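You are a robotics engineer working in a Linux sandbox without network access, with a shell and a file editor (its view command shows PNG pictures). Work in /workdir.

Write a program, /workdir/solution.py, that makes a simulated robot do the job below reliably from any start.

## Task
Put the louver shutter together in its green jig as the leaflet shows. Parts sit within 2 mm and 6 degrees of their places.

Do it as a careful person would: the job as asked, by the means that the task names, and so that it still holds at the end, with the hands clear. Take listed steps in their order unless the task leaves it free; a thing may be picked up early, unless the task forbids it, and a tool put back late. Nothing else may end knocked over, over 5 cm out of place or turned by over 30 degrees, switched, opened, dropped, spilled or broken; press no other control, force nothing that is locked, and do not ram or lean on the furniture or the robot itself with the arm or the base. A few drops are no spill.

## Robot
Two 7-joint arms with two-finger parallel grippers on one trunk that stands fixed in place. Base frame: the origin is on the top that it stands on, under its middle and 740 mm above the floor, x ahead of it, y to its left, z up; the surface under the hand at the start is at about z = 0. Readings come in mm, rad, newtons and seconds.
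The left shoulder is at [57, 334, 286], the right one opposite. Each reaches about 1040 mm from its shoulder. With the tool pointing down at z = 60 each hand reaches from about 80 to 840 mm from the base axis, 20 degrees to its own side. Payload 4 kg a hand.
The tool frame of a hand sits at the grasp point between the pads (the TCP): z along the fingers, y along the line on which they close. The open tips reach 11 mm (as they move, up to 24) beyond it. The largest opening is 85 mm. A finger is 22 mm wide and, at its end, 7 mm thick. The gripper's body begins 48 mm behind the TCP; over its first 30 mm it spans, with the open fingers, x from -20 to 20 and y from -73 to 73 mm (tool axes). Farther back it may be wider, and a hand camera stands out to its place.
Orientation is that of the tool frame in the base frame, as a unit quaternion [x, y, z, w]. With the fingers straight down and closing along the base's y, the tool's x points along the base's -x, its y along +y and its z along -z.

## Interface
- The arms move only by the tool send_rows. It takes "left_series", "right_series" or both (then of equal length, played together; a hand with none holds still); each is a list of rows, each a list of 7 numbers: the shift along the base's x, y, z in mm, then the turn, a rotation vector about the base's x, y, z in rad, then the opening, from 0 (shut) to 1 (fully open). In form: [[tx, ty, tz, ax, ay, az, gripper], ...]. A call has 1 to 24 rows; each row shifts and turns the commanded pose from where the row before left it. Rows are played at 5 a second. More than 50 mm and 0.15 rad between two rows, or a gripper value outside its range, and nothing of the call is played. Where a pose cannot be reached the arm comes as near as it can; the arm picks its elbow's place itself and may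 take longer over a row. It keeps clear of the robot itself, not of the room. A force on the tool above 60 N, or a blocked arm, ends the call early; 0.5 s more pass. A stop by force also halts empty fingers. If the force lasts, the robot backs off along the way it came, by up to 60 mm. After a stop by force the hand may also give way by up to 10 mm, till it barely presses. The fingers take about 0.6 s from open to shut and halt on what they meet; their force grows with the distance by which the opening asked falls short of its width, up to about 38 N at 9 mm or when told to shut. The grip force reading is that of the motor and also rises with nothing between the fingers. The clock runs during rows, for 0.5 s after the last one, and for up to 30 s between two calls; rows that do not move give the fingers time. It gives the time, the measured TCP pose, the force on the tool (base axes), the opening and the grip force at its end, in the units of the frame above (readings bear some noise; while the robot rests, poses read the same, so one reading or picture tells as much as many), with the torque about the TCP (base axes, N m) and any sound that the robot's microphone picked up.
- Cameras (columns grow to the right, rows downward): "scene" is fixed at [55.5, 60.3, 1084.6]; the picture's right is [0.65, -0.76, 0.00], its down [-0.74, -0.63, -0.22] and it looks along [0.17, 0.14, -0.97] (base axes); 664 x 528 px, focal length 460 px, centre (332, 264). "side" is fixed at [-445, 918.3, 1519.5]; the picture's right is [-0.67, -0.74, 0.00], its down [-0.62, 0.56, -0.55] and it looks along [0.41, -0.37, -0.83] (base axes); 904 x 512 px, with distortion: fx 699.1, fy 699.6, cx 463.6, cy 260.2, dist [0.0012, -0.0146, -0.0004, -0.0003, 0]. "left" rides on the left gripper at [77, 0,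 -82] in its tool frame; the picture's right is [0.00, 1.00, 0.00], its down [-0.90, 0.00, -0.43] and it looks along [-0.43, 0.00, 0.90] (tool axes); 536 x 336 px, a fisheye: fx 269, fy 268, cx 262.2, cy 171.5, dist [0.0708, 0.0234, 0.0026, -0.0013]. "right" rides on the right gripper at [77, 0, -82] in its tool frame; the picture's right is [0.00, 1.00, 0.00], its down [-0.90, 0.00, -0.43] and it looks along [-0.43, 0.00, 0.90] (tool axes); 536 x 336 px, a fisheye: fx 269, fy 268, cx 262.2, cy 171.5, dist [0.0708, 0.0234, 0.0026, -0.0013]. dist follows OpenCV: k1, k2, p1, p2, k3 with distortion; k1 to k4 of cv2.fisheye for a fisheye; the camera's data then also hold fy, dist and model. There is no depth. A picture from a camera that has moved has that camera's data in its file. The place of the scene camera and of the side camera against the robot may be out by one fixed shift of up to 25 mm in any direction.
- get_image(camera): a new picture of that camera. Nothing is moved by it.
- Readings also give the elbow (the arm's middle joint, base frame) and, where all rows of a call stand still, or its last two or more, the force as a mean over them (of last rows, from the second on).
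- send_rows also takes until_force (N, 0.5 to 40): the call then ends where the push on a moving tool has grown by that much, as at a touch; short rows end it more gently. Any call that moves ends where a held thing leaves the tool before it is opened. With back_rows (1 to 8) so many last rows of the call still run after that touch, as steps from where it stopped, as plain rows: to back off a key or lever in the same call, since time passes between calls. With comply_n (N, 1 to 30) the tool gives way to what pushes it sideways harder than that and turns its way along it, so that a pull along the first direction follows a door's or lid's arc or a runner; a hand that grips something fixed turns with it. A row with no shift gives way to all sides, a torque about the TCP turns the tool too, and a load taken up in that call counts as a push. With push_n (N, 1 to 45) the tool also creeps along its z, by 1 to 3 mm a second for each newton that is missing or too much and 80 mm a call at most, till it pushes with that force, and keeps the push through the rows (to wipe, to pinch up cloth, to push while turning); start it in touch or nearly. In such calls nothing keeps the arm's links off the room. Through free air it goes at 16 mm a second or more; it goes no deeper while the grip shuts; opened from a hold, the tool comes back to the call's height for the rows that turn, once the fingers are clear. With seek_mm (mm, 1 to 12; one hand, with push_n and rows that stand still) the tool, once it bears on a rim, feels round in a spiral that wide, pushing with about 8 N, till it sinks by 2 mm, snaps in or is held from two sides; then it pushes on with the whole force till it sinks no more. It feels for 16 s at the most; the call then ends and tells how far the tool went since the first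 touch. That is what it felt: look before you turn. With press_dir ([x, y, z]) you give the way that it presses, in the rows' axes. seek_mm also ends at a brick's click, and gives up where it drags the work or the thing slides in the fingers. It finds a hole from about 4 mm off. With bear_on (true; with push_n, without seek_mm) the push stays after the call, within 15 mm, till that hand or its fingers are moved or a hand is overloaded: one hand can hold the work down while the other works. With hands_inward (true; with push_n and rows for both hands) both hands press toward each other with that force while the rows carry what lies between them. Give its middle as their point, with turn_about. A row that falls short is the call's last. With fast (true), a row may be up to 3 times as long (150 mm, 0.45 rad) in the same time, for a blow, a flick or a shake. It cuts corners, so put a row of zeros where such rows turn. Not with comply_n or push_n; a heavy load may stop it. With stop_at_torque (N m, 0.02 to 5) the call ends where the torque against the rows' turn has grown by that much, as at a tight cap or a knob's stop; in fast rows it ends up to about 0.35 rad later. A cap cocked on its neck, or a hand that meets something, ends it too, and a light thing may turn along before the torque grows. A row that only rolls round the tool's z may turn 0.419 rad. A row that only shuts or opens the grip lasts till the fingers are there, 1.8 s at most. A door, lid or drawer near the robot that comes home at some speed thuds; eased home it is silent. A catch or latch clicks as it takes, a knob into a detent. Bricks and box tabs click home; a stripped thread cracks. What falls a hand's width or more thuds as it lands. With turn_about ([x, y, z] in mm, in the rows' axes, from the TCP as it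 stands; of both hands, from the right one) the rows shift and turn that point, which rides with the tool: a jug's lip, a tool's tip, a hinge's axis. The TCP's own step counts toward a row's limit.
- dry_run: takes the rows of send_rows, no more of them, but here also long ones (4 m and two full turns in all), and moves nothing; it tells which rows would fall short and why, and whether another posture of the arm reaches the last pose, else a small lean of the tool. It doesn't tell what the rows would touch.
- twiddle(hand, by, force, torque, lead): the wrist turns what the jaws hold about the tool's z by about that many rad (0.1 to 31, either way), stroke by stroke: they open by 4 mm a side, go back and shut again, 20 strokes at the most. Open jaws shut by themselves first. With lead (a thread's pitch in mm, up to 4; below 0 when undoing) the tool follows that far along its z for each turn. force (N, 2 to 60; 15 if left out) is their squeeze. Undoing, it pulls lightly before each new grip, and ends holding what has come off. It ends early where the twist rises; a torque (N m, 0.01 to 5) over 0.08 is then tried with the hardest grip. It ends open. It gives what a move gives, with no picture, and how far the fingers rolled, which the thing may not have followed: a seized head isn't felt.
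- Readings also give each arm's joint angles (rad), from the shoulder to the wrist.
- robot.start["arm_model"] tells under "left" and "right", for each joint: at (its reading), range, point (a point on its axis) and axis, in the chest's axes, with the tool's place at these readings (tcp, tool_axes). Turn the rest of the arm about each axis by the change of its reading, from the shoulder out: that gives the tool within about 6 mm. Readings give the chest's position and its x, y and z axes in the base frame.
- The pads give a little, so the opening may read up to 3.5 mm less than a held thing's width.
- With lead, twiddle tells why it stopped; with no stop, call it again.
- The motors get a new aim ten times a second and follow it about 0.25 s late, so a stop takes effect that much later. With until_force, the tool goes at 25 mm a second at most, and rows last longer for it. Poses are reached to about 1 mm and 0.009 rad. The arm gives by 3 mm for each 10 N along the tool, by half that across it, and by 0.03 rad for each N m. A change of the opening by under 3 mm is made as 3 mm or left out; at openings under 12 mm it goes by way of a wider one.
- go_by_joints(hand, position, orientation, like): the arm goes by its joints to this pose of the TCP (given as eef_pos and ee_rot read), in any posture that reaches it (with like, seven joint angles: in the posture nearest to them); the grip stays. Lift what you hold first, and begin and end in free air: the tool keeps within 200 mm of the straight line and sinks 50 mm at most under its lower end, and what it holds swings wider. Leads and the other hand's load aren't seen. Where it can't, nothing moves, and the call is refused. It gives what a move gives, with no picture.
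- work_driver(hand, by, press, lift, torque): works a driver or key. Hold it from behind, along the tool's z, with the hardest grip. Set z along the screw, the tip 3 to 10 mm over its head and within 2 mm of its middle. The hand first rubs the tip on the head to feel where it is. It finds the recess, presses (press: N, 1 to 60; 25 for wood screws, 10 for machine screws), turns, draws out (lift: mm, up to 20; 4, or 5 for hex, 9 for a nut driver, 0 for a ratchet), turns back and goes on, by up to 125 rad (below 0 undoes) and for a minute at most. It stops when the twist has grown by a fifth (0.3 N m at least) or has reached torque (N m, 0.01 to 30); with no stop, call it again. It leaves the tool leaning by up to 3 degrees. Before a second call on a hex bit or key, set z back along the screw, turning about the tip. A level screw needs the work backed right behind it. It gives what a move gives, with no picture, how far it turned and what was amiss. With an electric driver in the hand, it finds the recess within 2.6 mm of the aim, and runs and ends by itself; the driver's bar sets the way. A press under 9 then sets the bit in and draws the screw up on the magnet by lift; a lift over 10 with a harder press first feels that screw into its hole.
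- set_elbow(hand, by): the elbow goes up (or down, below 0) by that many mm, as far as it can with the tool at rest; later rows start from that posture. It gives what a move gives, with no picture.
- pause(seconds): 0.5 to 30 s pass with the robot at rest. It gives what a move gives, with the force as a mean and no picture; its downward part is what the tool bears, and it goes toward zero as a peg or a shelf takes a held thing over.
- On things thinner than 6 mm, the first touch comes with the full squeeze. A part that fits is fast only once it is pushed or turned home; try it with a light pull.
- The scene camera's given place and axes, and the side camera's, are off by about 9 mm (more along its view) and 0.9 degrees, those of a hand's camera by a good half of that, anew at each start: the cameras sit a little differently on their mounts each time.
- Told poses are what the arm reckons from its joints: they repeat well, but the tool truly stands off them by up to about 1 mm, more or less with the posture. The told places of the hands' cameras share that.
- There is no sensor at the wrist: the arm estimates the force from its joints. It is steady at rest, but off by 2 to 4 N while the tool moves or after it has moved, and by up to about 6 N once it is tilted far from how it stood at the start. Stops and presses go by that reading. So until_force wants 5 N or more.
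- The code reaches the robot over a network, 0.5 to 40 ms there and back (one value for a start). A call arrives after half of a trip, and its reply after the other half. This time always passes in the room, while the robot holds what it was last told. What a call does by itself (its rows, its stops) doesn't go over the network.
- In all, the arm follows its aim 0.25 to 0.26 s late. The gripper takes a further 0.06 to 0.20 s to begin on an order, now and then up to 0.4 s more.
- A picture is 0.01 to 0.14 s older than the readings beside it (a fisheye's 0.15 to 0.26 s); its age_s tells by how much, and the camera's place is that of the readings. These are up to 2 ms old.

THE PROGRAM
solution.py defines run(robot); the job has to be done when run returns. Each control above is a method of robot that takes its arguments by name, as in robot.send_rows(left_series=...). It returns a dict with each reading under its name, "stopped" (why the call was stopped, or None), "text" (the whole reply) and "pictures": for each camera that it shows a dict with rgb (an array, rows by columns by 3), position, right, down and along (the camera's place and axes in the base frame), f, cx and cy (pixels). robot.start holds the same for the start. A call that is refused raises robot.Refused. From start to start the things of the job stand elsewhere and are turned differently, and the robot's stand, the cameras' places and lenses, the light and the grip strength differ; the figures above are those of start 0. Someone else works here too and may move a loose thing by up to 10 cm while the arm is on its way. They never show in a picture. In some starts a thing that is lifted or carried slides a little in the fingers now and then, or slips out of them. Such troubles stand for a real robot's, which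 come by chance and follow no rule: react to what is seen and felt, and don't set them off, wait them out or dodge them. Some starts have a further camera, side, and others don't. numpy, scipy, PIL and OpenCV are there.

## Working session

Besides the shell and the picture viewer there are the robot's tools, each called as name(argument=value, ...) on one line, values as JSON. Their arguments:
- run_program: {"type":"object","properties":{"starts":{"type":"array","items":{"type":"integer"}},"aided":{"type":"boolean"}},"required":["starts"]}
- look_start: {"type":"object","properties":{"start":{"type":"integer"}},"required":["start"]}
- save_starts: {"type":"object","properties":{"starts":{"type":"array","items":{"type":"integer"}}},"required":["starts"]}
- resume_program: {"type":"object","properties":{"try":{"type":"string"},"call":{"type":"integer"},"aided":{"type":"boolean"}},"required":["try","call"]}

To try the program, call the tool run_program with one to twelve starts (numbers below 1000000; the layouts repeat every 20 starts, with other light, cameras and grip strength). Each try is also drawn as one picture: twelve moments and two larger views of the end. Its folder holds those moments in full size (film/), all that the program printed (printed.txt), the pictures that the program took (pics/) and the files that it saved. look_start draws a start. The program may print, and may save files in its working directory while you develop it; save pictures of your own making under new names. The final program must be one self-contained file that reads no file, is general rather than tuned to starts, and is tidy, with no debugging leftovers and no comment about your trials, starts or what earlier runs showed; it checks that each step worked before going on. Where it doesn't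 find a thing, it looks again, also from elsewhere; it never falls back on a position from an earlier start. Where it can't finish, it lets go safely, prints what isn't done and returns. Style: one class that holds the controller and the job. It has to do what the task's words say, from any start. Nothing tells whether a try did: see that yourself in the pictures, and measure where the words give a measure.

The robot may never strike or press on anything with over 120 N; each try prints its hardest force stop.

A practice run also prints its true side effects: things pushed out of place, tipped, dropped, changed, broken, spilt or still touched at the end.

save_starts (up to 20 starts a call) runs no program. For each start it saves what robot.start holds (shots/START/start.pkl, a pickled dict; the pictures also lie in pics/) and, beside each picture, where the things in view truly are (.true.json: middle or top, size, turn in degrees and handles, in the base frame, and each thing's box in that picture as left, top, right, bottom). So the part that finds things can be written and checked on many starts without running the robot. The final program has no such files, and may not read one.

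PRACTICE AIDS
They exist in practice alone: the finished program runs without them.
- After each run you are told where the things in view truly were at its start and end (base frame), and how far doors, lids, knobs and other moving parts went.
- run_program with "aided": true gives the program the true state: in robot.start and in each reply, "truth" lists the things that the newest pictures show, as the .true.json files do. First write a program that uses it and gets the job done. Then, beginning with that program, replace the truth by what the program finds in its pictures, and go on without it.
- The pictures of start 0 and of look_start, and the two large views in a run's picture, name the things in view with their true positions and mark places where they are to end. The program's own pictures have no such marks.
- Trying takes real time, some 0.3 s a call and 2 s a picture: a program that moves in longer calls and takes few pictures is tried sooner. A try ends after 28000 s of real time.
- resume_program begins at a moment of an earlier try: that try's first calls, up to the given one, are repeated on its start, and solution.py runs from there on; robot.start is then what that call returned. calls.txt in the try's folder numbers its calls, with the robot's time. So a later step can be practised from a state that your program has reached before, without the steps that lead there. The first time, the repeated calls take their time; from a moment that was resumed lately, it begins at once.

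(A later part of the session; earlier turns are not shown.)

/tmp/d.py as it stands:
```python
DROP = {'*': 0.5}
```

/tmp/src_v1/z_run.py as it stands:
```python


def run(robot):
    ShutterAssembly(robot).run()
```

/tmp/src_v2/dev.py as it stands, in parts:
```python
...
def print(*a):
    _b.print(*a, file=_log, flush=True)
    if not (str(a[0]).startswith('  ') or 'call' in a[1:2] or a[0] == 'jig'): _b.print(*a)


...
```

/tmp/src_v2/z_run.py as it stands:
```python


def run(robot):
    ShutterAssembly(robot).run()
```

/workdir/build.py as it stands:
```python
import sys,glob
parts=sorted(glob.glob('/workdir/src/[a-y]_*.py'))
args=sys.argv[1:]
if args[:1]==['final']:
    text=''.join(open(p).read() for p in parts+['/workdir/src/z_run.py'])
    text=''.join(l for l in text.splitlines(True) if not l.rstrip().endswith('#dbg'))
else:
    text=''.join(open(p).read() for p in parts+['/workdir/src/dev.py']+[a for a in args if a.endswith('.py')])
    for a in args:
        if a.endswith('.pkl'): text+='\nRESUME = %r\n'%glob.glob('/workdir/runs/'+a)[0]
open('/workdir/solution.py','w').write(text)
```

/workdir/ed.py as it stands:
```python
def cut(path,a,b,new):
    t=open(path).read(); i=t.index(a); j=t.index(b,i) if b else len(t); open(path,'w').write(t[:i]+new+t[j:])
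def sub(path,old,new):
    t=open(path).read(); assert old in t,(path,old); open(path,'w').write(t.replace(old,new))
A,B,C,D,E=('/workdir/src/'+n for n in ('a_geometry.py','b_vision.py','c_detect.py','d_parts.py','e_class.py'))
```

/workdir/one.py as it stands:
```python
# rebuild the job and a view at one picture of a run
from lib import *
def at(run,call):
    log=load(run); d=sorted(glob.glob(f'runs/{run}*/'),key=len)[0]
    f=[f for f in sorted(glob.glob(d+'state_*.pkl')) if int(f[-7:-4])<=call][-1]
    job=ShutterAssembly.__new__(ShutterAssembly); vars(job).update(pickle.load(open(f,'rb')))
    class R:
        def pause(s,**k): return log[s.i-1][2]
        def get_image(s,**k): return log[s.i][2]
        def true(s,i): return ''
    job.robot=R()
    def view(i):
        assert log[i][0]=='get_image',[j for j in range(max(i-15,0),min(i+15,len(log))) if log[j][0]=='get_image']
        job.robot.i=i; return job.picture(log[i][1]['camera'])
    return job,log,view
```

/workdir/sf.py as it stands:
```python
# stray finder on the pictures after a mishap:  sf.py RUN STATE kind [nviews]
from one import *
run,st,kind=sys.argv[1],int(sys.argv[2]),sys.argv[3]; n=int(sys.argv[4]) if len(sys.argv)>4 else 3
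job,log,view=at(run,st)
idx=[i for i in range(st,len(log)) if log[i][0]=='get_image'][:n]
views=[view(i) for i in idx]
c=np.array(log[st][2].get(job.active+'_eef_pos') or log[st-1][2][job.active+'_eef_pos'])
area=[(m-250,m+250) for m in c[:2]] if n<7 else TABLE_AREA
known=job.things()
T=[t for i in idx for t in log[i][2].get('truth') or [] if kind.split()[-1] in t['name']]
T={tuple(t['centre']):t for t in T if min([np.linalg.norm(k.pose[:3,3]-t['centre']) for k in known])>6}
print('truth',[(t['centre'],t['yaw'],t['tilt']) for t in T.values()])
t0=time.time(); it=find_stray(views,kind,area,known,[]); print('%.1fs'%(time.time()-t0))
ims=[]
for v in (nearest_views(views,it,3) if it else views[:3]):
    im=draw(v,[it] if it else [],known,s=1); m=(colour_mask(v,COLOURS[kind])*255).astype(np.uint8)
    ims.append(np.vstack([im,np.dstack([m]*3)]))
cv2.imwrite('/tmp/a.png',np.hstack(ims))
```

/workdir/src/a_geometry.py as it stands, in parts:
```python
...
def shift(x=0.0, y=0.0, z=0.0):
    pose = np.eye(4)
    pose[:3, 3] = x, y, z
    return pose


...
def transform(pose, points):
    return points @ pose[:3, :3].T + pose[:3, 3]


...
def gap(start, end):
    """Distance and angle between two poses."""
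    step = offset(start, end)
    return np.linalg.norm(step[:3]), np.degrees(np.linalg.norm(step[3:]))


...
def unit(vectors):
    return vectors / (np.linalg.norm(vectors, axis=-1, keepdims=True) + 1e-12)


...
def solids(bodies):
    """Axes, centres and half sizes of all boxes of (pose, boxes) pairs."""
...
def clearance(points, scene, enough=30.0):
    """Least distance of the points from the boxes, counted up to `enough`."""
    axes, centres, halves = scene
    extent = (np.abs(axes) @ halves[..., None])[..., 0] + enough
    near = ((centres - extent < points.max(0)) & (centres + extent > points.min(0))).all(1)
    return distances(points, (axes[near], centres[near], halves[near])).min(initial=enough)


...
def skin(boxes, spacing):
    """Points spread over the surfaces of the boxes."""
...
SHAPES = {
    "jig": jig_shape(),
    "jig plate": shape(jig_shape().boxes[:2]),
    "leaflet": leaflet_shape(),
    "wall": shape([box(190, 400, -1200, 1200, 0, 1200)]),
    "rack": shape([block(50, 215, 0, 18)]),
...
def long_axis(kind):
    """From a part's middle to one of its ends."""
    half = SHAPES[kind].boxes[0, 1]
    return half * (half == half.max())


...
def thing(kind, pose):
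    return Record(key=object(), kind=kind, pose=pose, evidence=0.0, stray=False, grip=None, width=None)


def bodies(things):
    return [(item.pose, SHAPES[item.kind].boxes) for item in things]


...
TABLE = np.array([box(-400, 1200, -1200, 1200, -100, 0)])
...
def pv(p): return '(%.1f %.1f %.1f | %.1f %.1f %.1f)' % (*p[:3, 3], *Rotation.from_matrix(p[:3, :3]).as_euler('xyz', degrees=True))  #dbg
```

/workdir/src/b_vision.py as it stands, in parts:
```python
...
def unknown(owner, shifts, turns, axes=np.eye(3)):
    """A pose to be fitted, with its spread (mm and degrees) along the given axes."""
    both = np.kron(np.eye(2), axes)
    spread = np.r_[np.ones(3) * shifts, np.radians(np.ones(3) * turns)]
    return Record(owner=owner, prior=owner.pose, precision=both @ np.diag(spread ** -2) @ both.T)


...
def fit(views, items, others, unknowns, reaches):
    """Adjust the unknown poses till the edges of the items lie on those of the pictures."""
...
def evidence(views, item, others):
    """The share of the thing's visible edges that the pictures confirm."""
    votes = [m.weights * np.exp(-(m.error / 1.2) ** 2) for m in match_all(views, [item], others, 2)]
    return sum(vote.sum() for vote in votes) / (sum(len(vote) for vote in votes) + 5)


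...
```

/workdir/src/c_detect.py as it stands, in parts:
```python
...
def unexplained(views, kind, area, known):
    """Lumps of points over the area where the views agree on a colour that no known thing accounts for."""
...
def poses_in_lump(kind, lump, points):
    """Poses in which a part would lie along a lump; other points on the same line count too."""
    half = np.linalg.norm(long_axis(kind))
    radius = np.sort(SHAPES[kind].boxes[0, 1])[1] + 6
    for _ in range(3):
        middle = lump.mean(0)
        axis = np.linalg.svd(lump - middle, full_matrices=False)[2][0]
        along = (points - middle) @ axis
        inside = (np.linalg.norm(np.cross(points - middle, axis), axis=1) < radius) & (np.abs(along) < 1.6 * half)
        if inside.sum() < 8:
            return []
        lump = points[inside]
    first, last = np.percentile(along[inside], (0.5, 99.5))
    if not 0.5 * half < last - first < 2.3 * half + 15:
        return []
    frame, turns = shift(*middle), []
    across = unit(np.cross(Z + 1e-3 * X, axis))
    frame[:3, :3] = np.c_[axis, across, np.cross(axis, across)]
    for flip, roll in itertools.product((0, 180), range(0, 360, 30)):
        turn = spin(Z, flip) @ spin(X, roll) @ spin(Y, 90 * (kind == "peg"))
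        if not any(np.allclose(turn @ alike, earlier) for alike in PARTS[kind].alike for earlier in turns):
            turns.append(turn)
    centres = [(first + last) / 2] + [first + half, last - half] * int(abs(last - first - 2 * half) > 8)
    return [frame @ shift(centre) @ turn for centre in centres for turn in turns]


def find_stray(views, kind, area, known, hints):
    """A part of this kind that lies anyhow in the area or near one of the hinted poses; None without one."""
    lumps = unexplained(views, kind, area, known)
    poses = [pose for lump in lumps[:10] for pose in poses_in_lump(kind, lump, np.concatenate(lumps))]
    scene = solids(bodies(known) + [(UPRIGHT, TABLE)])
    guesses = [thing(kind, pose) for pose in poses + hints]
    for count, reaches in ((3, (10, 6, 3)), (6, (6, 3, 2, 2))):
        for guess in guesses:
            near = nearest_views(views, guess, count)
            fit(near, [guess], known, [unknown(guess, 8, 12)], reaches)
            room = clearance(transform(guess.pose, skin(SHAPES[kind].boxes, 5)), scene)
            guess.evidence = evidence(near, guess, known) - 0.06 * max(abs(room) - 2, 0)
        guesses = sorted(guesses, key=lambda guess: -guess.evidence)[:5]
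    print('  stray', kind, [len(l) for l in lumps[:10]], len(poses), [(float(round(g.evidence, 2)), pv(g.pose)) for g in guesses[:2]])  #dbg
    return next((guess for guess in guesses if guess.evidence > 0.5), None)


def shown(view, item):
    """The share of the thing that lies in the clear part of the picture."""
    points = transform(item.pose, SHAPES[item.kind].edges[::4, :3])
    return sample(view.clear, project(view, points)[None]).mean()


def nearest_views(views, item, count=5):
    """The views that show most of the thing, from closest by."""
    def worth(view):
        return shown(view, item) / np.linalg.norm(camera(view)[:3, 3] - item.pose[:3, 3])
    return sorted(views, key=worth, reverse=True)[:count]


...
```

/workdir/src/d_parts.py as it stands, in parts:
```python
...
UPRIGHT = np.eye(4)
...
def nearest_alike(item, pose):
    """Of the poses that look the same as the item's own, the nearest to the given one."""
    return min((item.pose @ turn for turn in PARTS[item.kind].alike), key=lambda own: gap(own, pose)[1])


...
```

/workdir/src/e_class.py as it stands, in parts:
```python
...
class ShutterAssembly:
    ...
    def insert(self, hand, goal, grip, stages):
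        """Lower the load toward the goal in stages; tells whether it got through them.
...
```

View /tmp/a.png

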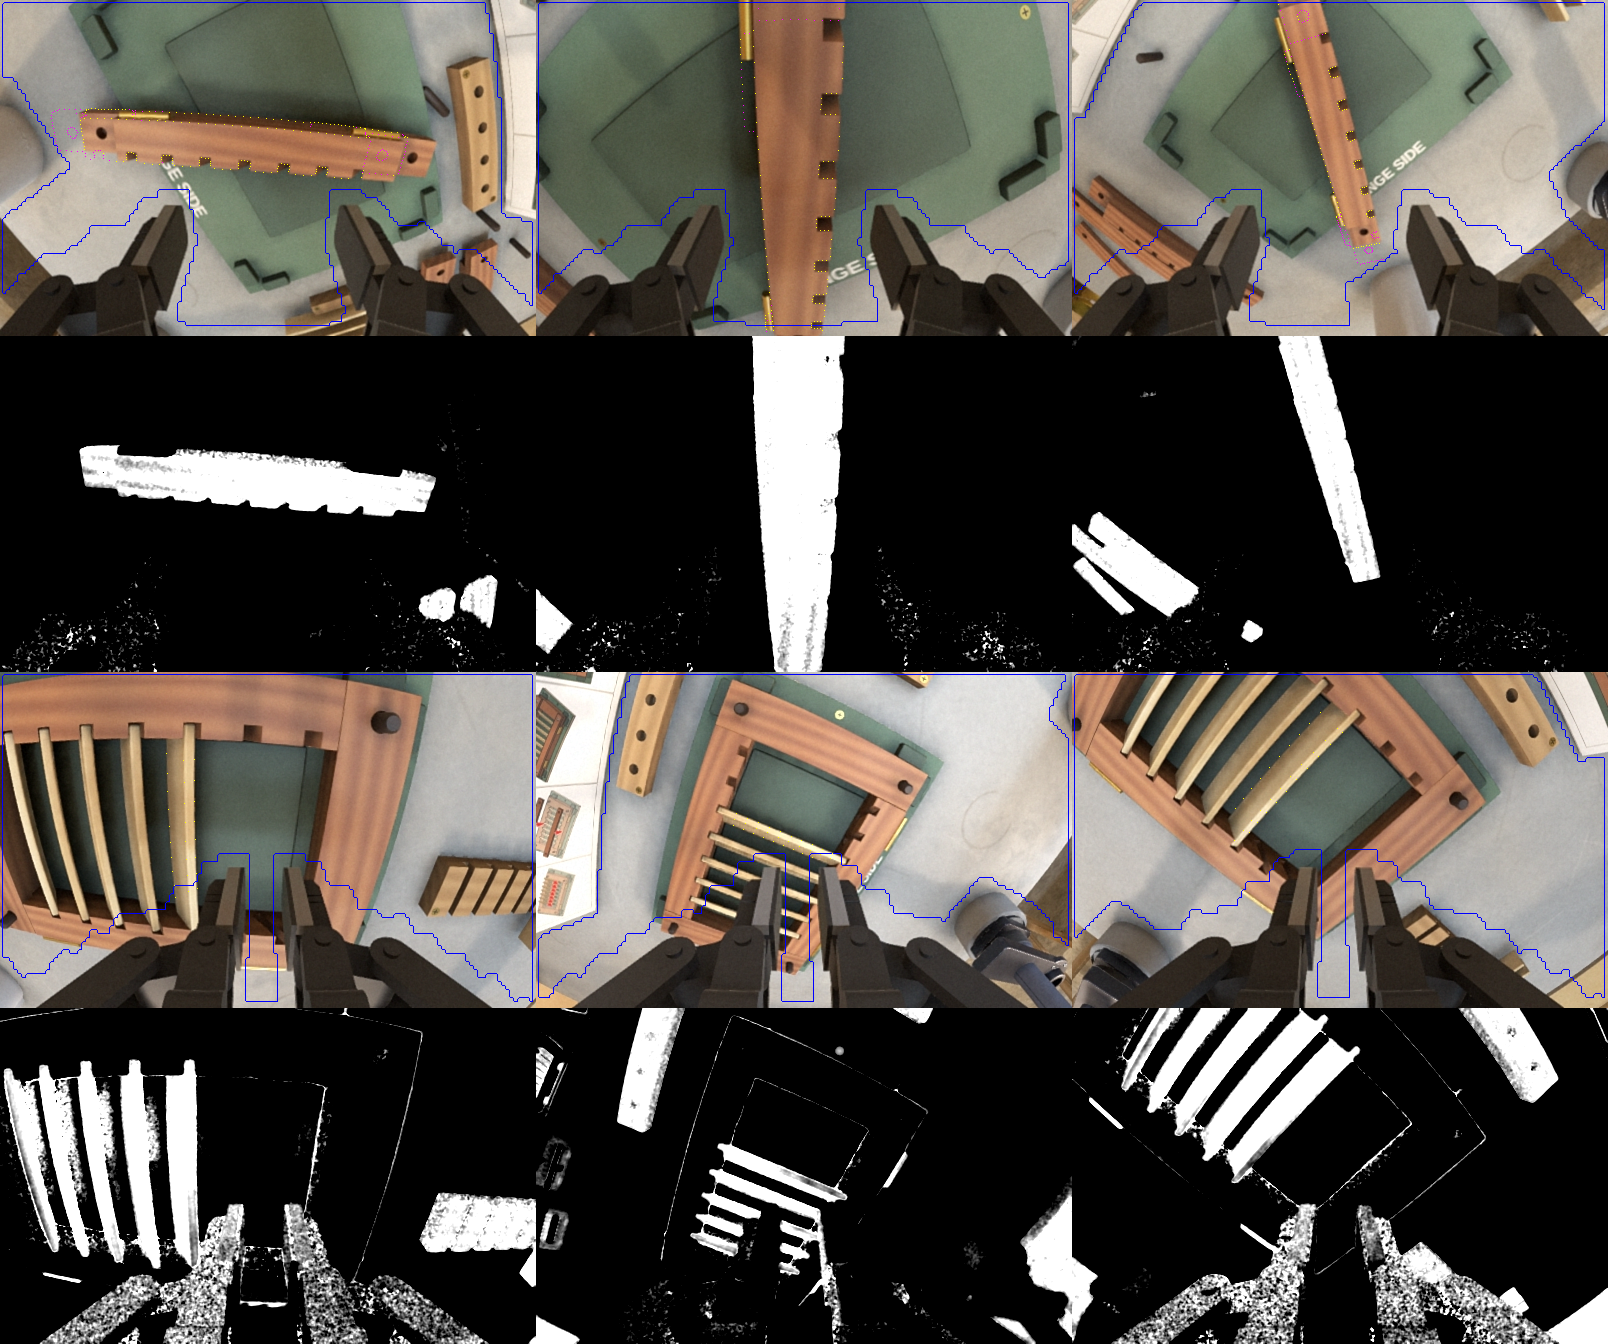

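```bash
cd /workdir && cat > /tmp/e4.py <<'EOF'
import sys; sys.path.insert(0,'/workdir')
from ed import *
sub(C,'''    centres = [(first + last) / 2] + [first + half, last - half] * int(abs(last - first - 2 * half) > 8)
    return [frame @ shift(centre) @ turn for centre in centres for turn in turns]
''','''    return [frame @ shift((first + last) / 2) @ turn for turn in turns]
''')
cut(C,'def find_stray(','def shown(','''def find_stray(views, kind, area, known, hints):
    """A part of this kind that lies anyhow in the area or near one of the hinted poses; None without one."""
    scene, outline = solids(bodies(known) + [(UPRIGHT, TABLE)]), skin(SHAPES[kind].boxes, 5)

    def best_of(poses, view_count, reaches):
        guesses, distinct = [thing(kind, pose) for pose in poses], []
        for guess in guesses:
            near = nearest_views(views, guess, view_count)
            fit(near, [guess], known, [unknown(guess, 8, 12)], reaches)
            unsupported = max(abs(clearance(transform(guess.pose, outline), scene)) - 2.5, 0)
            guess.evidence = evidence(near, guess, known) - min(0.06 * unsupported, 0.25)
        for guess in sorted(guesses, key=lambda guess: -guess.evidence):
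            if len(distinct) < 5 and all(max(gap(nearest_alike(guess, own.pose), own.pose)) > 8 for own in distinct):
                distinct.append(guess)
        return distinct

    lumps = unexplained(views, kind, area, known)
    rough = best_of([pose for lump in lumps[:10] for pose in poses_in_lump(kind, lump, np.concatenate(lumps))],
                    3, (10, 6, 3))
    steps = [step * unit(long_axis(kind)) for step in range(-36, 37, 6) if abs(step) < long_axis(kind).max()]
    closer = best_of([guess.pose @ shift(*step) for guess in rough for step in steps] + hints, 3, (8, 4, 3))
    final = best_of([guess.pose for guess in closer], 6, (4, 3, 2, 2))
    print('  stray', kind, [len(l) for l in lumps[:10]], [(float(round(g.evidence, 2)), pv(g.pose)) for g in final[:2]])  #dbg
    return next((guess for guess in final if guess.evidence > 0.55), None)


''')
EOF
python3 /tmp/e4.py; python3 sf.py 021_start2 234 peg;  python3 sf.py 021_start12 102 "hinge stile"; python3 sf.py 022_start3 466 slat; python3 sf.py 022_start6 94 "hinge stile"; python3 build.py exp/drops.py /tmp/d.py
```

```text
truth [([311.0, 111.0, 21.0], -10.0, 90), ([259.0, 151.0, 45.0], -37.0, 3)]
  stray peg [252, 17, 14, 12, 12, 11] [(0.89, '(296.4 376.7 2.3 | -160.0 89.6 -158.3)'), (0.87, '(310.8 110.9 21.8 | 164.0 87.9 -116.3)')]
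2.1s
truth [([312.0, 223.0, 30.0], 150.0, 0)]
  stray hinge stile [16354] [(0.79, '(311.1 220.0 30.1 | -0.2 0.1 150.2)'), (0.53, '(317.8 216.2 29.4 | 179.9 -1.8 -29.2)')]
4.4s
truth [([337.0, -9.0, 28.0], -90.0, 50)]
  stray slat [2253, 65, 20, 15, 14] [(0.64, '(338.0 -10.0 28.5 | 38.1 0.2 -0.2)'), (0.49, '(334.4 70.6 24.5 | 87.6 0.4 -0.2)')]
2.3s
truth [([315.0, 129.0, 17.0], 176.0, 77)]
  stray hinge stile [15155] [(0.85, '(313.9 127.6 19.0 | 77.2 -0.2 176.0)'), (0.69, '(342.9 125.6 18.8 | 77.1 -0.2 176.0)')]
4.0s
```

```bash
cd /workdir; ls; wc -l src/*.py; cat build.py; ls runs | tail -30
```

```text
base0.py
build.py
c1.py
ed.py
exp
fing.py
hist.py
jig.pkl
jig2.pkl
joints.py
lib.py
m1.py
m2.py
m3.py
m4.py
m5.py
meas.py
mont.py
one.py
pics
rp.py
rq.py
runs
sf.py
shots
solution.py
src
start0
stats.py
t1.py
t2.py
t3.py
t4.py
t5.py
t6.py
t7.py
track.py
v
vis0.py
world.py
  370 src/a_geometry.py
  185 src/b_vision.py
  231 src/c_detect.py
  208 src/d_parts.py
   68 src/dev.py
  693 src/e_class.py
    4 src/z_run.py
 1759 total
import sys,glob
parts=sorted(glob.glob('/workdir/src/[a-y]_*.py'))
args=sys.argv[1:]
if args[:1]==['final']:
    text=''.join(open(p).read() for p in parts+['/workdir/src/z_run.py'])
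    text=''.join(l for l in text.splitlines(True) if not l.rstrip().endswith('#dbg'))
else:
    text=''.join(open(p).read() for p in parts+['/workdir/src/dev.py']+[a for a in args if a.endswith('.py')])
    for a in args:
        if a.endswith('.pkl'): text+='\nRESUME = %r\n'%glob.glob('/workdir/runs/'+a)[0]
open('/workdir/solution.py','w').write(text)
008_start7
009_start3
010_start3
011_start3
012_start3
013_start3
014_start3
015_start3
016_start3
017_start3
018_start3
019_start3
020_start1
020_start2
020_start5
020_start6
021_start0
021_start1
021_start10
021_start12
021_start2
021_start4
021_start5
021_start6
022_start1
022_start11
022_start3
022_start6
022_start7
022_start8
```

```bash
cd /workdir; cat src/a_geometry.py src/b_vision.py
```

```text
"""Assemble the louver shutter in its jig.

The hand cameras are calibrated on the jig, every part is located by fitting its
edges to the pictures, and each is measured again in the hand before it is seated.
Lengths are in mm and angles in degrees unless a name says otherwise; a pose is a
4 x 4 matrix.
"""
import functools
import itertools
from collections import Counter
from types import SimpleNamespace as Record

import cv2
import numpy as np
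from scipy.linalg import block_diag
from scipy.ndimage import gaussian_filter1d, label, maximum_filter
from scipy.spatial import ConvexHull, Delaunay
from scipy.spatial.transform import Rotation

X, Y, Z = np.eye(3)


# ---------------------------------------------------------------- poses and solids

def shift(x=0.0, y=0.0, z=0.0):
    pose = np.eye(4)
    pose[:3, 3] = x, y, z
    return pose


def spin(axis, degrees):
    pose = np.eye(4)
    pose[:3, :3] = Rotation.from_rotvec(np.radians(degrees) * axis).as_matrix()
    return pose


def inverse(pose):
    out = np.eye(4)
    out[:3, :3] = pose[:3, :3].T
    out[:3, 3] = -pose[:3, 3] @ pose[:3, :3]
    return out


def transform(pose, points):
    return points @ pose[:3, :3].T + pose[:3, 3]


def moved(pose, step, turn=None):
    """The pose shifted, and turned about its own origin, along the base axes."""
    out = pose.copy()
    out[:3, 3] += step
    if turn is not None:
        out[:3, :3] = Rotation.from_rotvec(turn).as_matrix() @ pose[:3, :3]
    return out


def offset(start, end):
    """Shift (mm) and rotation vector (rad) along the base axes from one pose to another."""
    turn = Rotation.from_matrix(end[:3, :3] @ start[:3, :3].T).as_rotvec()
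    return np.r_[end[:3, 3] - start[:3, 3], turn]


def gap(start, end):
    """Distance and angle between two poses."""
    step = offset(start, end)
    return np.linalg.norm(step[:3]), np.degrees(np.linalg.norm(step[3:]))


def wrap(degrees):
    return (degrees + 180.0) % 360.0 - 180.0


def unit(vectors):
    return vectors / (np.linalg.norm(vectors, axis=-1, keepdims=True) + 1e-12)


def blend(start, end, yaw=0.0, stride=35.0, steps=1):
    """Poses from start (left out) to end, turning by about `yaw` round the vertical."""
    rest = offset(moved(start, 0, np.radians(yaw) * Z), end)
    tilt = spin(Z, -yaw)[:3, :3] @ rest[3:]
    angle = abs(np.radians(yaw)) + np.linalg.norm(tilt)
    count = int(np.ceil(max(np.linalg.norm(rest[:3]) / stride, angle / 0.13, steps)))
    return [moved(moved(start, part * rest[:3], part * tilt), 0, np.radians(part * yaw) * Z)
            for part in np.arange(1, count + 1) / count]


def heading(start, end):
    """The shorter turn round the vertical from one pose to another."""
    turn = Rotation.from_matrix(end[:3, :3] @ start[:3, :3].T).as_quat()
    return wrap(2 * np.degrees(np.arctan2(turn[2], turn[3])))


def upright(tool, share=1.0):
    """The tool turned by that share of the way toward pointing straight down."""
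    return moved(tool, 0, share * Rotation.align_vectors([-Z], [tool[:3, 2]])[0].as_rotvec())


def box(x0, x1, y0, y1, z0, z1):
    return np.sort([[x0, y0, z0], [x1, y1, z1]], axis=0).astype(float)


def block(length, width, z0, z1):
    return box(-length / 2, length / 2, -width / 2, width / 2, z0, z1)


def solids(bodies):
    """Axes, centres and half sizes of all boxes of (pose, boxes) pairs."""
    axes, centres, halves = [np.zeros((0, 3, 3))], [np.zeros((0, 3))], [np.zeros((0, 3))]
    for pose, boxes in bodies:
        axes.append(np.tile(pose[:3, :3], (len(boxes), 1, 1)))
        centres.append(transform(pose, boxes.mean(1)))
        halves.append((boxes[:, 1] - boxes[:, 0]) / 2)
    return np.concatenate(axes), np.concatenate(centres), np.concatenate(halves)


def distances(points, scene):
    """Signed distance of each point from each box, as boxes by points."""
    axes, centres, halves = scene
    over = np.abs((points[None] - centres[:, None]) @ axes) - halves[:, None]
    return np.linalg.norm(np.maximum(over, 0), axis=2) + np.minimum(over.max(2), 0)


def clearance(points, scene, enough=30.0):
    """Least distance of the points from the boxes, counted up to `enough`."""
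    axes, centres, halves = scene
    extent = (np.abs(axes) @ halves[..., None])[..., 0] + enough
    near = ((centres - extent < points.max(0)) & (centres + extent > points.min(0))).all(1)
    return distances(points, (axes[near], centres[near], halves[near])).min(initial=enough)


def entries(eye, points, scene, grow):
    """At what share of the way from the eye to each point each box (grown by so much) is entered."""
    axes, centres, halves = scene
    origin = (eye - centres)[:, None] @ axes
    rays = (points - eye)[None] @ axes + 1e-9
    size = halves[:, None] + grow
    first, second = (-size - origin) / rays, (size - origin) / rays
    enter, leave = np.minimum(first, second).max(2), np.maximum(first, second).min(2)
    return np.where((enter < leave) & (enter > 0), enter, np.inf)


def hidden(eye, points, scene, grow=-0.4):
    """Which points a box hides from the eye."""
    return (entries(eye, points, scene, grow) < 1).any(0)


def skin(boxes, spacing):
    """Points spread over the surfaces of the boxes."""
    points = []
    for low, high in boxes:
        ticks = [np.linspace(a, b, int(np.ceil((b - a) / spacing)) + 1) for a, b in zip(low, high)]
        grid = np.stack(np.meshgrid(*ticks), -1).reshape(-1, 3)
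        points.append(grid[(np.isclose(grid, low) | np.isclose(grid, high)).any(1)])
    return np.concatenate(points)


# ---------------------------------------------------------------- shapes
# An edge sample is a row: point, tangent, the normals of both faces, their widths.

def line(start, end, normals=(Z, Z), widths=(99, 99), spacing=3.0):
    start, end = np.array(start, float), np.array(end, float)
    count = max(2, round(np.linalg.norm(end - start) / spacing))
    points = start + np.outer((np.arange(count) + 0.5) / count, end - start)
    return np.c_[points, np.tile(np.r_[unit(end - start), *normals, widths], (count, 1))]


def ring(x, y, z, radius, normal=Z, count=14):
    angles = np.linspace(0, 2 * np.pi, count, endpoint=False)
    spokes = np.c_[np.cos(angles), np.sin(angles), 0 * angles]
    return np.c_[[x, y, z] + radius * spokes, np.cross(Z, spokes),
                 np.tile(np.r_[normal, normal, 99, 99], (len(angles), 1))]


def box_edges(boxes, count=None):
    """Samples of the edges that the union of the boxes shows; `count` on each, if given."""
    samples = []
    for low, high in boxes:
        middle, half = (low + high) / 2, (high - low) / 2
        for (i, j, k), a, b in itertools.product([(0, 1, 2), (1, 2, 0), (2, 0, 1)], (-1, 1), (-1, 1)):
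            along, one, other = np.eye(3)[i], a * np.eye(3)[j], b * np.eye(3)[k]
            centre, reach = middle + one * half + other * half, along * (half[i] - 0.8)
            spacing = 2 * (half[i] - 0.8) / count if count else 3.0 if half[i] < 25 else 6.0
            samples.append(line(centre - reach, centre + reach, (one, other), (2 * half[k], 2 * half[j]), spacing))
    samples = np.concatenate(samples)
    scene = solids([(np.eye(4), np.array(boxes))])
    filled = sum(distances(samples[:, :3] + 0.2 * (a * samples[:, 6:9] + b * samples[:, 9:12]),
                           scene).min(0) < 0 for a in (-1, 1) for b in (-1, 1))
    return samples[filled % 2 == 1]


def shape(boxes, edges=None, marks=()):
    edges = box_edges(boxes) if edges is None else edges
    return Record(boxes=np.array(boxes), edges=np.concatenate([edges, *marks]))


JIG_HEIGHT, JIG_PAD = 12.0, 4.0
FRAME_HEIGHT = 28.0
PEG_X, PEG_Y = 78.0, 130.0
PEG_LENGTH, PEG_RADIUS = 38.0, 4.85
SLOT_PITCH, SLOT_SLANT = 29.0, 40.0
SLAT = block(136.8, 5.85, -13, 13)
RACK_PITCH = 28.0
LEAFLET_SLANT = 30.0


def holes(x, low, high, radius):
    return [ring(end, 0, z, radius, normal) for end in (-x, x) for z, normal in ((low, -Z), (high, Z))]


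def stile_shape(side):
    """A stile whose slots open toward side * y; the one with side = 1 bears the hinges."""
    boxes = [block(300, 34, -14, 0), block(219, 34, 0, 14)]
    edges = box_edges(boxes)
    in_mouth = np.abs((edges[:, 0] - 10 + SLOT_PITCH / 2) % SLOT_PITCH - SLOT_PITCH / 2) < 5.2
    edges = edges[~(in_mouth & (edges[:, 1] * side > 16.9) & (edges[:, 2] > 13.9))]
    marks = holes(PEG_Y, -14, 0, 4.9)
    slope, face, back = np.tan(np.radians(SLOT_SLANT)), 17 * side, 9 * side
    for mouth in 10 + SLOT_PITCH * np.arange(-3, 4):
        marks.append(line((mouth - 3.5, back, 14), (mouth + 3.5, back, 14), spacing=2.5))
        for x in (mouth - 4.25, mouth + 4.25):
            marks.append(line((x, back + side, 14), (x, face - side, 14), spacing=2.0))
            marks.append(line((x - 2 * slope, face, 12), (x - 18 * slope, face, -4),
                              (side * Y, side * Y), spacing=5.0))
    if side > 0:
        hinges = [box(65 * end, 105 * end, -22.5, -17, 6.5, 12.5) for end in (-1, 1)]
        barrels = box_edges(hinges)
        marks.append(barrels[barrels[:, 1] < -18])
        boxes = boxes + hinges
    return shape(boxes, edges, marks)


def jig_shape():
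    """The origin is on the plate's top; the hinge side lies toward -x."""
    boxes = [block(238, 344.3, -JIG_HEIGHT, 0), block(122.2, 201, 0, JIG_PAD - 1.6)]
    for a, b in itertools.product((-1, 1), repeat=2):
        boxes += [box(96 * a, 111 * a, 116 * b, 150.3 * b, 0, 9.6),
                  box(65.4 * a, 94.8 * a, 151.3 * b, 164.6 * b, 0, 9.6)]
    return shape(boxes, marks=[ring(0, 161.4 * end, 0, 4) for end in (-1, 1)])


def leaflet_shape():
    """The board runs up z from its lower edge; the stand and the space behind count as solid."""
    corners = [(0, -210, 300), (0, -210, 0), (0, 210, 0), (0, 210, 300)]
    edges = [line(a, b, (-X, -X), spacing=10) for a, b in zip(corners, corners[1:])]
    return shape([box(0, 170, -210, 210, 0, 300)], np.concatenate(edges))


SHAPES = {
    "jig": jig_shape(),
    "jig plate": shape(jig_shape().boxes[:2]),
    "leaflet": leaflet_shape(),
    "wall": shape([box(190, 400, -1200, 1200, 0, 1200)]),
    "rack": shape([block(50, 215, 0, 18)]),
    "full rack": shape([block(50, 215, 0, 18)] + [SLAT + (0, RACK_PITCH * k, 22) for k in range(-3, 4)]),
    "peg block": shape([block(34, 160, 0, 20)], marks=[ring(0, y, 20, 5) for y in (-54, -18, 18, 54)]),
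    "hinge stile": stile_shape(1),
    "plain stile": stile_shape(-1),
    "rail": shape([block(190, 40, 0, 14), block(121, 40, -14, 0)], marks=holes(PEG_X, 0, 14, 5.3)),
    "cover": shape([block(300, 34, -4.5, 4.5)], marks=holes(PEG_Y, -4.5, 4.5, 5.3)),
    "slat": shape([SLAT], box_edges([SLAT], 12)),
    "peg": shape([block(9, 9, -PEG_LENGTH / 2, PEG_LENGTH / 2)]),
}


def long_axis(kind):
    """From a part's middle to one of its ends."""
    half = SHAPES[kind].boxes[0, 1]
    return half * (half == half.max())


def peg_outline(eye):
    """Edge samples of a chamfered peg's silhouette as seen from the eye (peg frame)."""
    half = PEG_LENGTH / 2
    rims = np.concatenate([ring(0, 0, end * z, radius, count=28)[:, :3] for end in (-1, 1)
                           for z, radius in ((half, PEG_RADIUS - 1.3), (half - 1.3, PEG_RADIUS))])
    sight = unit(eye)
    rims = transform(spin(Z, np.degrees(np.arctan2(sight[1], sight[0])) + 90), rims)
    across = unit(np.cross(sight, Z + 1e-3 * X))
    rays = rims - eye
    flat = rays @ np.c_[across, np.cross(sight, across)] / (rays @ sight)[:, None]
    hull = rims[ConvexHull(flat).vertices]
    sides = np.roll(hull, -1, 0) - hull
    counts = np.maximum(np.linalg.norm(sides, axis=1).round().astype(int), 1)
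    shares = np.concatenate([(np.arange(count) + 0.5) / count for count in counts])
    hull, sides = np.repeat(hull, counts, 0), np.repeat(sides, counts, 0)
    return np.c_[hull + shares[:, None] * sides, unit(sides), np.tile(np.r_[sight, sight, 99, 99], (len(hull), 1))]


def thing(kind, pose):
    return Record(key=object(), kind=kind, pose=pose, evidence=0.0, stray=False, grip=None, width=None)


def bodies(things):
    return [(item.pose, SHAPES[item.kind].boxes) for item in things]


# ---------------------------------------------------------------- the robot's own shape

HANDS = ("left", "right")
SIDE = {"left": 1, "right": -1}
FULL_OPENING = 85.0
DOWN = spin(Y, 180)
CAMERA = shift(77, 0, -82)
CAMERA_SLANT = 25.5
BOXES_BEHIND_CAMERA = 5
ROLL_LIMIT = 160.0
AIM_STEP = np.repeat([0.9, np.radians(0.5)], 3)
TABLE = np.array([box(-400, 1200, -1200, 1200, -100, 0)])
UPPER_ARM, FOREARM, WRIST_TO_TCP = 420.8, 314.3, 310.0
TRUNK = np.array([box(-55, 55, -55, 55, 0, 70), box(-110, 80, -40, 40, 70, 120),
                  box(-70, 30, -28, 28, 120, 1000),
                  box(5, 112, 278, 382, 0, 345), box(5, 112, -382, -278, 0, 345)])


def other(hand):
    return HANDS[hand == "left"]


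def shoulder(hand):
    return np.array([60.0, 330.0 * SIDE[hand], 286.0])


def fingertip(opening):
    """How far the fingertips reach beyond the TCP."""
    return np.sqrt(57 ** 2 - (opening / 2 - 5.5) ** 2) - 32.6


def gripper_boxes(opening):
    """Fingers (the first four boxes), links, body, camera and wrist in the tool frame."""
    half, tip, spread = opening / 2, fingertip(opening), opening / FULL_OPENING
    fingers, links = [], []
    for side in (-1, 1):
        fingers += [box(-11, 11, side * half, side * (half + 7), tip - 38, tip),
                    box(-10, 10, side * (half + 7), side * (half + 13), tip - 38, tip - 5.5)]
        inner = np.linspace((half + 8, tip - 43), (13, -85), 5)
        outer = np.linspace((half + 25, tip - 50), (57 + 9 * spread, -63 - 24 * spread), 6)
        links += [box(-width, width, side * (y - 7), side * (y + 7), z - 7, z + 7)
                  for width, chain in ((19.5, inner), (13, outer)) for y, z in chain]
        links.append(box(-13, 13, side * (half + 7), side * (half + 24), tip - 54, tip - 40))
    body = [block(40, 50, -70, -48), block(40, 84, -105, -70), block(76, 76, -145, -103),
            box(-57, -33, -17, 17, -120, -84), box(35, 98, -15, 15, -122, -84),
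            box(30, 82, -50, 50, -172, -138), block(80, 80, -350, -145)]
    return np.array(fingers + links + body)


def limb(start, end, radius):
    """A (pose, boxes) pair round a straight arm link."""
    pose = shift(*start)
    pose[:3, :3] = Rotation.align_vectors([unit(end - start)], [Z])[0].as_matrix()
    return pose, np.array([block(2 * radius, 2 * radius, -radius, np.linalg.norm(end - start) + radius)])


def posture(hand, tools):
    """The arm with its elbow up at each tool pose: strain (above 1 beyond its limits), wrist roll, elbow height."""
    tools = np.reshape(tools, (-1, 4, 4))
    reach = tools[:, :3, 3] - WRIST_TO_TCP * tools[:, :3, 2] - shoulder(hand)
    span, line_up, outward = np.linalg.norm(reach, axis=1), unit(reach), unit(reach * [1, 1, 0])
    along = np.clip((span ** 2 + UPPER_ARM ** 2 - FOREARM ** 2) / (2 * span), 0, UPPER_ARM)[:, None]
    elbow = along * line_up + np.sqrt(UPPER_ARM ** 2 - along ** 2) * unit(Z - line_up[:, 2:] * line_up)
    forearm = unit(reach - elbow)
    x, y, z = np.einsum("ni,nij->jn", forearm, tools[:, :3, :3])
    tilt, bend, roll = np.degrees([np.arctan2((elbow * outward).sum(1), elbow[:, 2]), np.arccos(z), np.arctan2(-y, x)])
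    twist = (np.cross(tools[:, :3, 2], forearm) * np.cross(Z, outward)).sum(1)
    strain = np.max([(330 - span) / 72, (span - 620) / 100, (24 - tilt) / 15,
                     (bend - 90) / 22, (38 - bend) / 20, 0.7 + 2 * twist], axis=0, initial=0)
    return Record(strain=strain, roll=roll, elbow=elbow[:, 2] + shoulder(hand)[2])


import warnings; warnings.simplefilter('ignore')  #dbg
def pv(p): return '(%.1f %.1f %.1f | %.1f %.1f %.1f)' % (*p[:3, 3], *Rotation.from_matrix(p[:3, :3]).as_euler('xyz', degrees=True))  #dbg


# ---------------------------------------------------------------- measuring in pictures

def make_view(picture, mount, screens):
    """A hand camera's picture; `screens` are the robot's own bodies in front of it."""
    told = shift(*picture["position"])
    axes = np.c_[picture["right"], picture["down"], picture["along"]]
    told[:3, :3] = Rotation.from_matrix(axes).as_matrix()
    view = Record(rgb=picture["rgb"].astype(np.float32), told=told, mount=mount,
                  drift=Record(pose=np.eye(4)), screens=screens, dist=list(picture["dist"]),
                  focal=np.array([picture["f"], picture["fy"]]),
                  centre=np.array([picture["cx"], picture["cy"]]))
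    mask_screens(view)
    return view


def camera(view):
    return view.told @ view.mount.pose @ view.drift.pose


def fisheye(view, angles):
    return angles * np.polyval(view.dist[::-1] + [1], angles ** 2)


def project(view, points):
    local = transform(inverse(camera(view)), points)
    radius = np.hypot(local[..., 0], local[..., 1]) + 1e-9
    angles = np.minimum(np.arctan2(radius, local[..., 2]), 1.5)
    return local[..., :2] * (fisheye(view, angles) / radius)[..., None] * view.focal + view.centre


def sight_ends(view, step):
    """For a grid of every so many pixels, the points where their lines of sight meet the table."""
    height, width = view.rgb.shape[:2]
    pixels = np.stack(np.meshgrid(np.arange(0, width, step), np.arange(0, height, step)), -1)
    flat = (pixels + (step - 1) / 2 - view.centre) / view.focal
    table = np.linspace(0, 1.5, 60)
    angles = np.interp(np.linalg.norm(flat, axis=2, keepdims=True), fisheye(view, table), table)
    rays = np.dstack([unit(flat) * np.sin(angles), np.cos(angles)]) @ camera(view)[:3, :3].T
    eye = camera(view)[:3, 3]
    return eye + rays * (eye[2] / np.maximum(-rays[..., 2:], 0.2))


def mask_screens(view):
    """Note in the view which pixels show the room, and not one of its screens."""
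    ends = sight_ends(view, 4)
    view.blockers = solids(view.screens)
    covered = hidden(camera(view)[:3, 3], ends.reshape(-1, 3), view.blockers, grow=2.0).reshape(ends.shape[:2])
    view.clear = cv2.resize((~covered).astype(np.float32), view.rgb.shape[1::-1])
    view.clear[:3] = view.clear[-3:] = view.clear[:, :3] = view.clear[:, -3:] = 0


def sample(image, pixels):
    """Values of the image at a grid of pixels; zero outside."""
    return cv2.remap(image, pixels.astype(np.float32), None, cv2.INTER_LINEAR)


def visible_edges(view, item, scene):
    """Edge samples of the thing that the view shows apart from their neighbours."""
    eye = camera(view)[:3, 3]
    own_eye = transform(inverse(item.pose), eye)
    edges = peg_outline(own_eye) if item.kind == "peg" else SHAPES[item.kind].edges
    sight = own_eye - edges[:, :3]
    distance = np.linalg.norm(sight, axis=1, keepdims=True)
    facing = (edges[:, 6:12].reshape(-1, 2, 3) @ sight[..., None])[..., 0] / distance
    breadth = facing * edges[:, 12:14] * view.focal[0] / distance
    blurred_crease = (facing.min(1) > 0) & (breadth.min(1) < 3)
    points = transform(item.pose, edges[:, :3])
    pixels = project(view, points)
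    usable = (facing.max(1) > 0.12) & ~blurred_crease
    usable &= ((pixels > 3) & (pixels < np.array(view.clear.shape[::-1]) - 4)).all(1)
    usable[usable] = ~hidden(eye, points[usable], scene)
    doubtful = usable & (sample(view.clear, pixels[None])[0] < 0.99)
    usable[doubtful] = ~hidden(eye, points[doubtful], view.blockers, grow=1.0)
    return edges[usable]


def tinted_face(item, edges):
    """A peg is darker or redder than all around it, a slat's top paler: that face's middle, edges and tints."""
    if item.kind == "peg":
        return item.pose[:3, 3], np.full(len(edges), True), np.array([[-0.18, -0.18, -0.18], [1.5, -1.5, 0]])
    up = item.pose[2, :3]
    normal = np.sign(up) * (np.abs(up) == np.abs(up).max())
    bounding = (edges[:, 6:12].reshape(-1, 2, 3) @ normal).max(1) > 0.9
    return transform(item.pose, normal * SLAT[1]), bounding, np.array([[1, 1, -0.8]])


def match_edges(view, item, scene, reach):
    """For each visible edge sample, the picture's edge within `reach` pixels across it."""
    edges = visible_edges(view, item, scene)
    if len(edges) < 3:
        return None
    points = transform(item.pose, edges[:, :3])
    pixels = project(view, points)
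    along = unit(project(view, points + 0.1 * edges[:, 3:6] @ item.pose[:3, :3].T) - pixels)
    across = along[:, ::-1] * [-1, 1]
    steps = np.arange(-reach - 3, reach + 3.01, 0.5)
    lines = pixels[:, None] + across[:, None] * steps[:, None]
    lines = np.clip([lines + side * along[:, None] for side in (-1.5, -0.5, 0.5, 1.5)],
                    0, np.array(view.rgb.shape[1::-1]) - 1)
    profiles = np.mean([sample(view.rgb, grid) for grid in lines], axis=0)
    gain = np.clip(140 / (profiles.mean((1, 2), keepdims=True) + 25), 0.9, 2.2)
    slopes = 2 * gain * gaussian_filter1d(profiles, 1.8, axis=1, order=1)
    light = slopes.mean(2)
    strength = np.sqrt(light ** 2 + 4 * ((slopes - light[..., None]) ** 2).sum(2))
    if item.kind in ("peg", "slat"):
        middle, bounding, tints = tinted_face(item, edges)
        inward = ((project(view, middle) - pixels) * across).sum(1, keepdims=True)
        strength[bounding] = (slopes * np.sign(inward)[..., None] @ tints.T).max(2, initial=0)[bounding]
    peaks = (strength == maximum_filter(strength, (1, 3))) & (np.abs(steps) <= reach)
    best = (peaks * strength ** 0.5 * np.exp(-(steps / reach) ** 2)).argmax(1).clip(1, len(steps) - 2)
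    rows = np.arange(len(edges))
    before, peak, after = (strength[rows, best + k] for k in (-1, 0, 1))
    bend = np.minimum(before - 2 * peak + after, -1e-6)
    error = steps[best] + np.clip(0.25 * (before - after) / bend, -0.5, 0.5)
    weights = np.where(peaks[rows, best] & (peak > 4), np.minimum(peak / 10, 1), 0)
    if item.kind == "peg":  # Blur makes so thin a thing look thinner or thicker all round.
        side = np.sign(inward[:, 0])
        error -= side * np.clip(weights @ (side * error) / (weights.sum() + 1), -0.6, 0.6)
    return Record(view=view, item=item, points=edges[:, :3], across=across, error=error,
                  pixels=pixels + error[:, None] * across, weights=weights)


def match_all(views, items, others, reach):
    matches = []
    for item in items:
        screens = {other.key: other for other in items + others if other is not item or item.kind != "peg"}
        scene = solids(bodies(screens.values()))
        matches += [match_edges(view, item, scene, reach) for view in views]
    return [match for match in matches if match]


def unknown(owner, shifts, turns, axes=np.eye(3)):
    """A pose to be fitted, with its spread (mm and degrees) along the given axes."""
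    both = np.kron(np.eye(2), axes)
    spread = np.r_[np.ones(3) * shifts, np.radians(np.ones(3) * turns)]
    return Record(owner=owner, prior=owner.pose, precision=both @ np.diag(spread ** -2) @ both.T)


def sensitivity(match, unknowns):
    """Errors of the matched samples in pixels, and their change with each unknown."""
    view, item = match.view, match.item
    points = transform(item.pose, match.points)
    probes = project(view, points + 0.01 * np.vstack([np.zeros(3), np.eye(3)])[:, None])
    errors = ((probes - match.pixels) * match.across).sum(2)
    slope = (errors[1:] - errors[0]).T / 0.01
    pose = camera(view)
    by_item = np.c_[slope, np.cross(points - item.pose[:3, 3], slope)]
    by_camera = -np.c_[slope @ pose[:3, :3], np.cross(points - pose[:3, 3], slope) @ pose[:3, :3]]
    columns = [by_item * (u.owner is item) + by_camera * (u.owner is view.mount or u.owner is view.drift)
               for u in unknowns]
    return errors[0], np.hstack(columns)


def fit(views, items, others, unknowns, reaches):
    """Adjust the unknown poses till the edges of the items lie on those of the pictures."""
    for reach in reaches:
        matches = match_all(views, items, others, reach)
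        for _ in range(3):
            normal = block_diag(*[u.precision for u in unknowns])
            pull = np.concatenate([u.precision @ offset(u.owner.pose, u.prior) for u in unknowns])
            for match in matches:
                errors, change = sensitivity(match, unknowns)
                weighted = change.T * match.weights / (1 + (4 * errors / reach) ** 2)
                normal += weighted @ change
                pull -= weighted @ errors
            for u, step in zip(unknowns, np.linalg.solve(normal, pull).reshape(-1, 6)):
                u.owner.pose = moved(u.owner.pose, step[:3], step[3:])


def evidence(views, item, others):
    """The share of the thing's visible edges that the pictures confirm."""
    votes = [m.weights * np.exp(-(m.error / 1.2) ** 2) for m in match_all(views, [item], others, 2)]
    return sum(vote.sum() for vote in votes) / (sum(len(vote) for vote in votes) + 5)


def best_fit(view, spread, others, guesses, reaches):
    """Fit the owner of the unknown from each guessed pose and keep the best confirmed result."""
    item, results = spread.owner, []
    for item.pose in guesses:
        fit([view], [item], others, [spread], reaches)
        change = offset(spread.prior, item.pose)
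        results.append((evidence([view], item, others) - 0.05 * np.sqrt(change @ spread.precision @ change), item.pose))
    item.pose = max(results, key=lambda result: result[0])[1]
```

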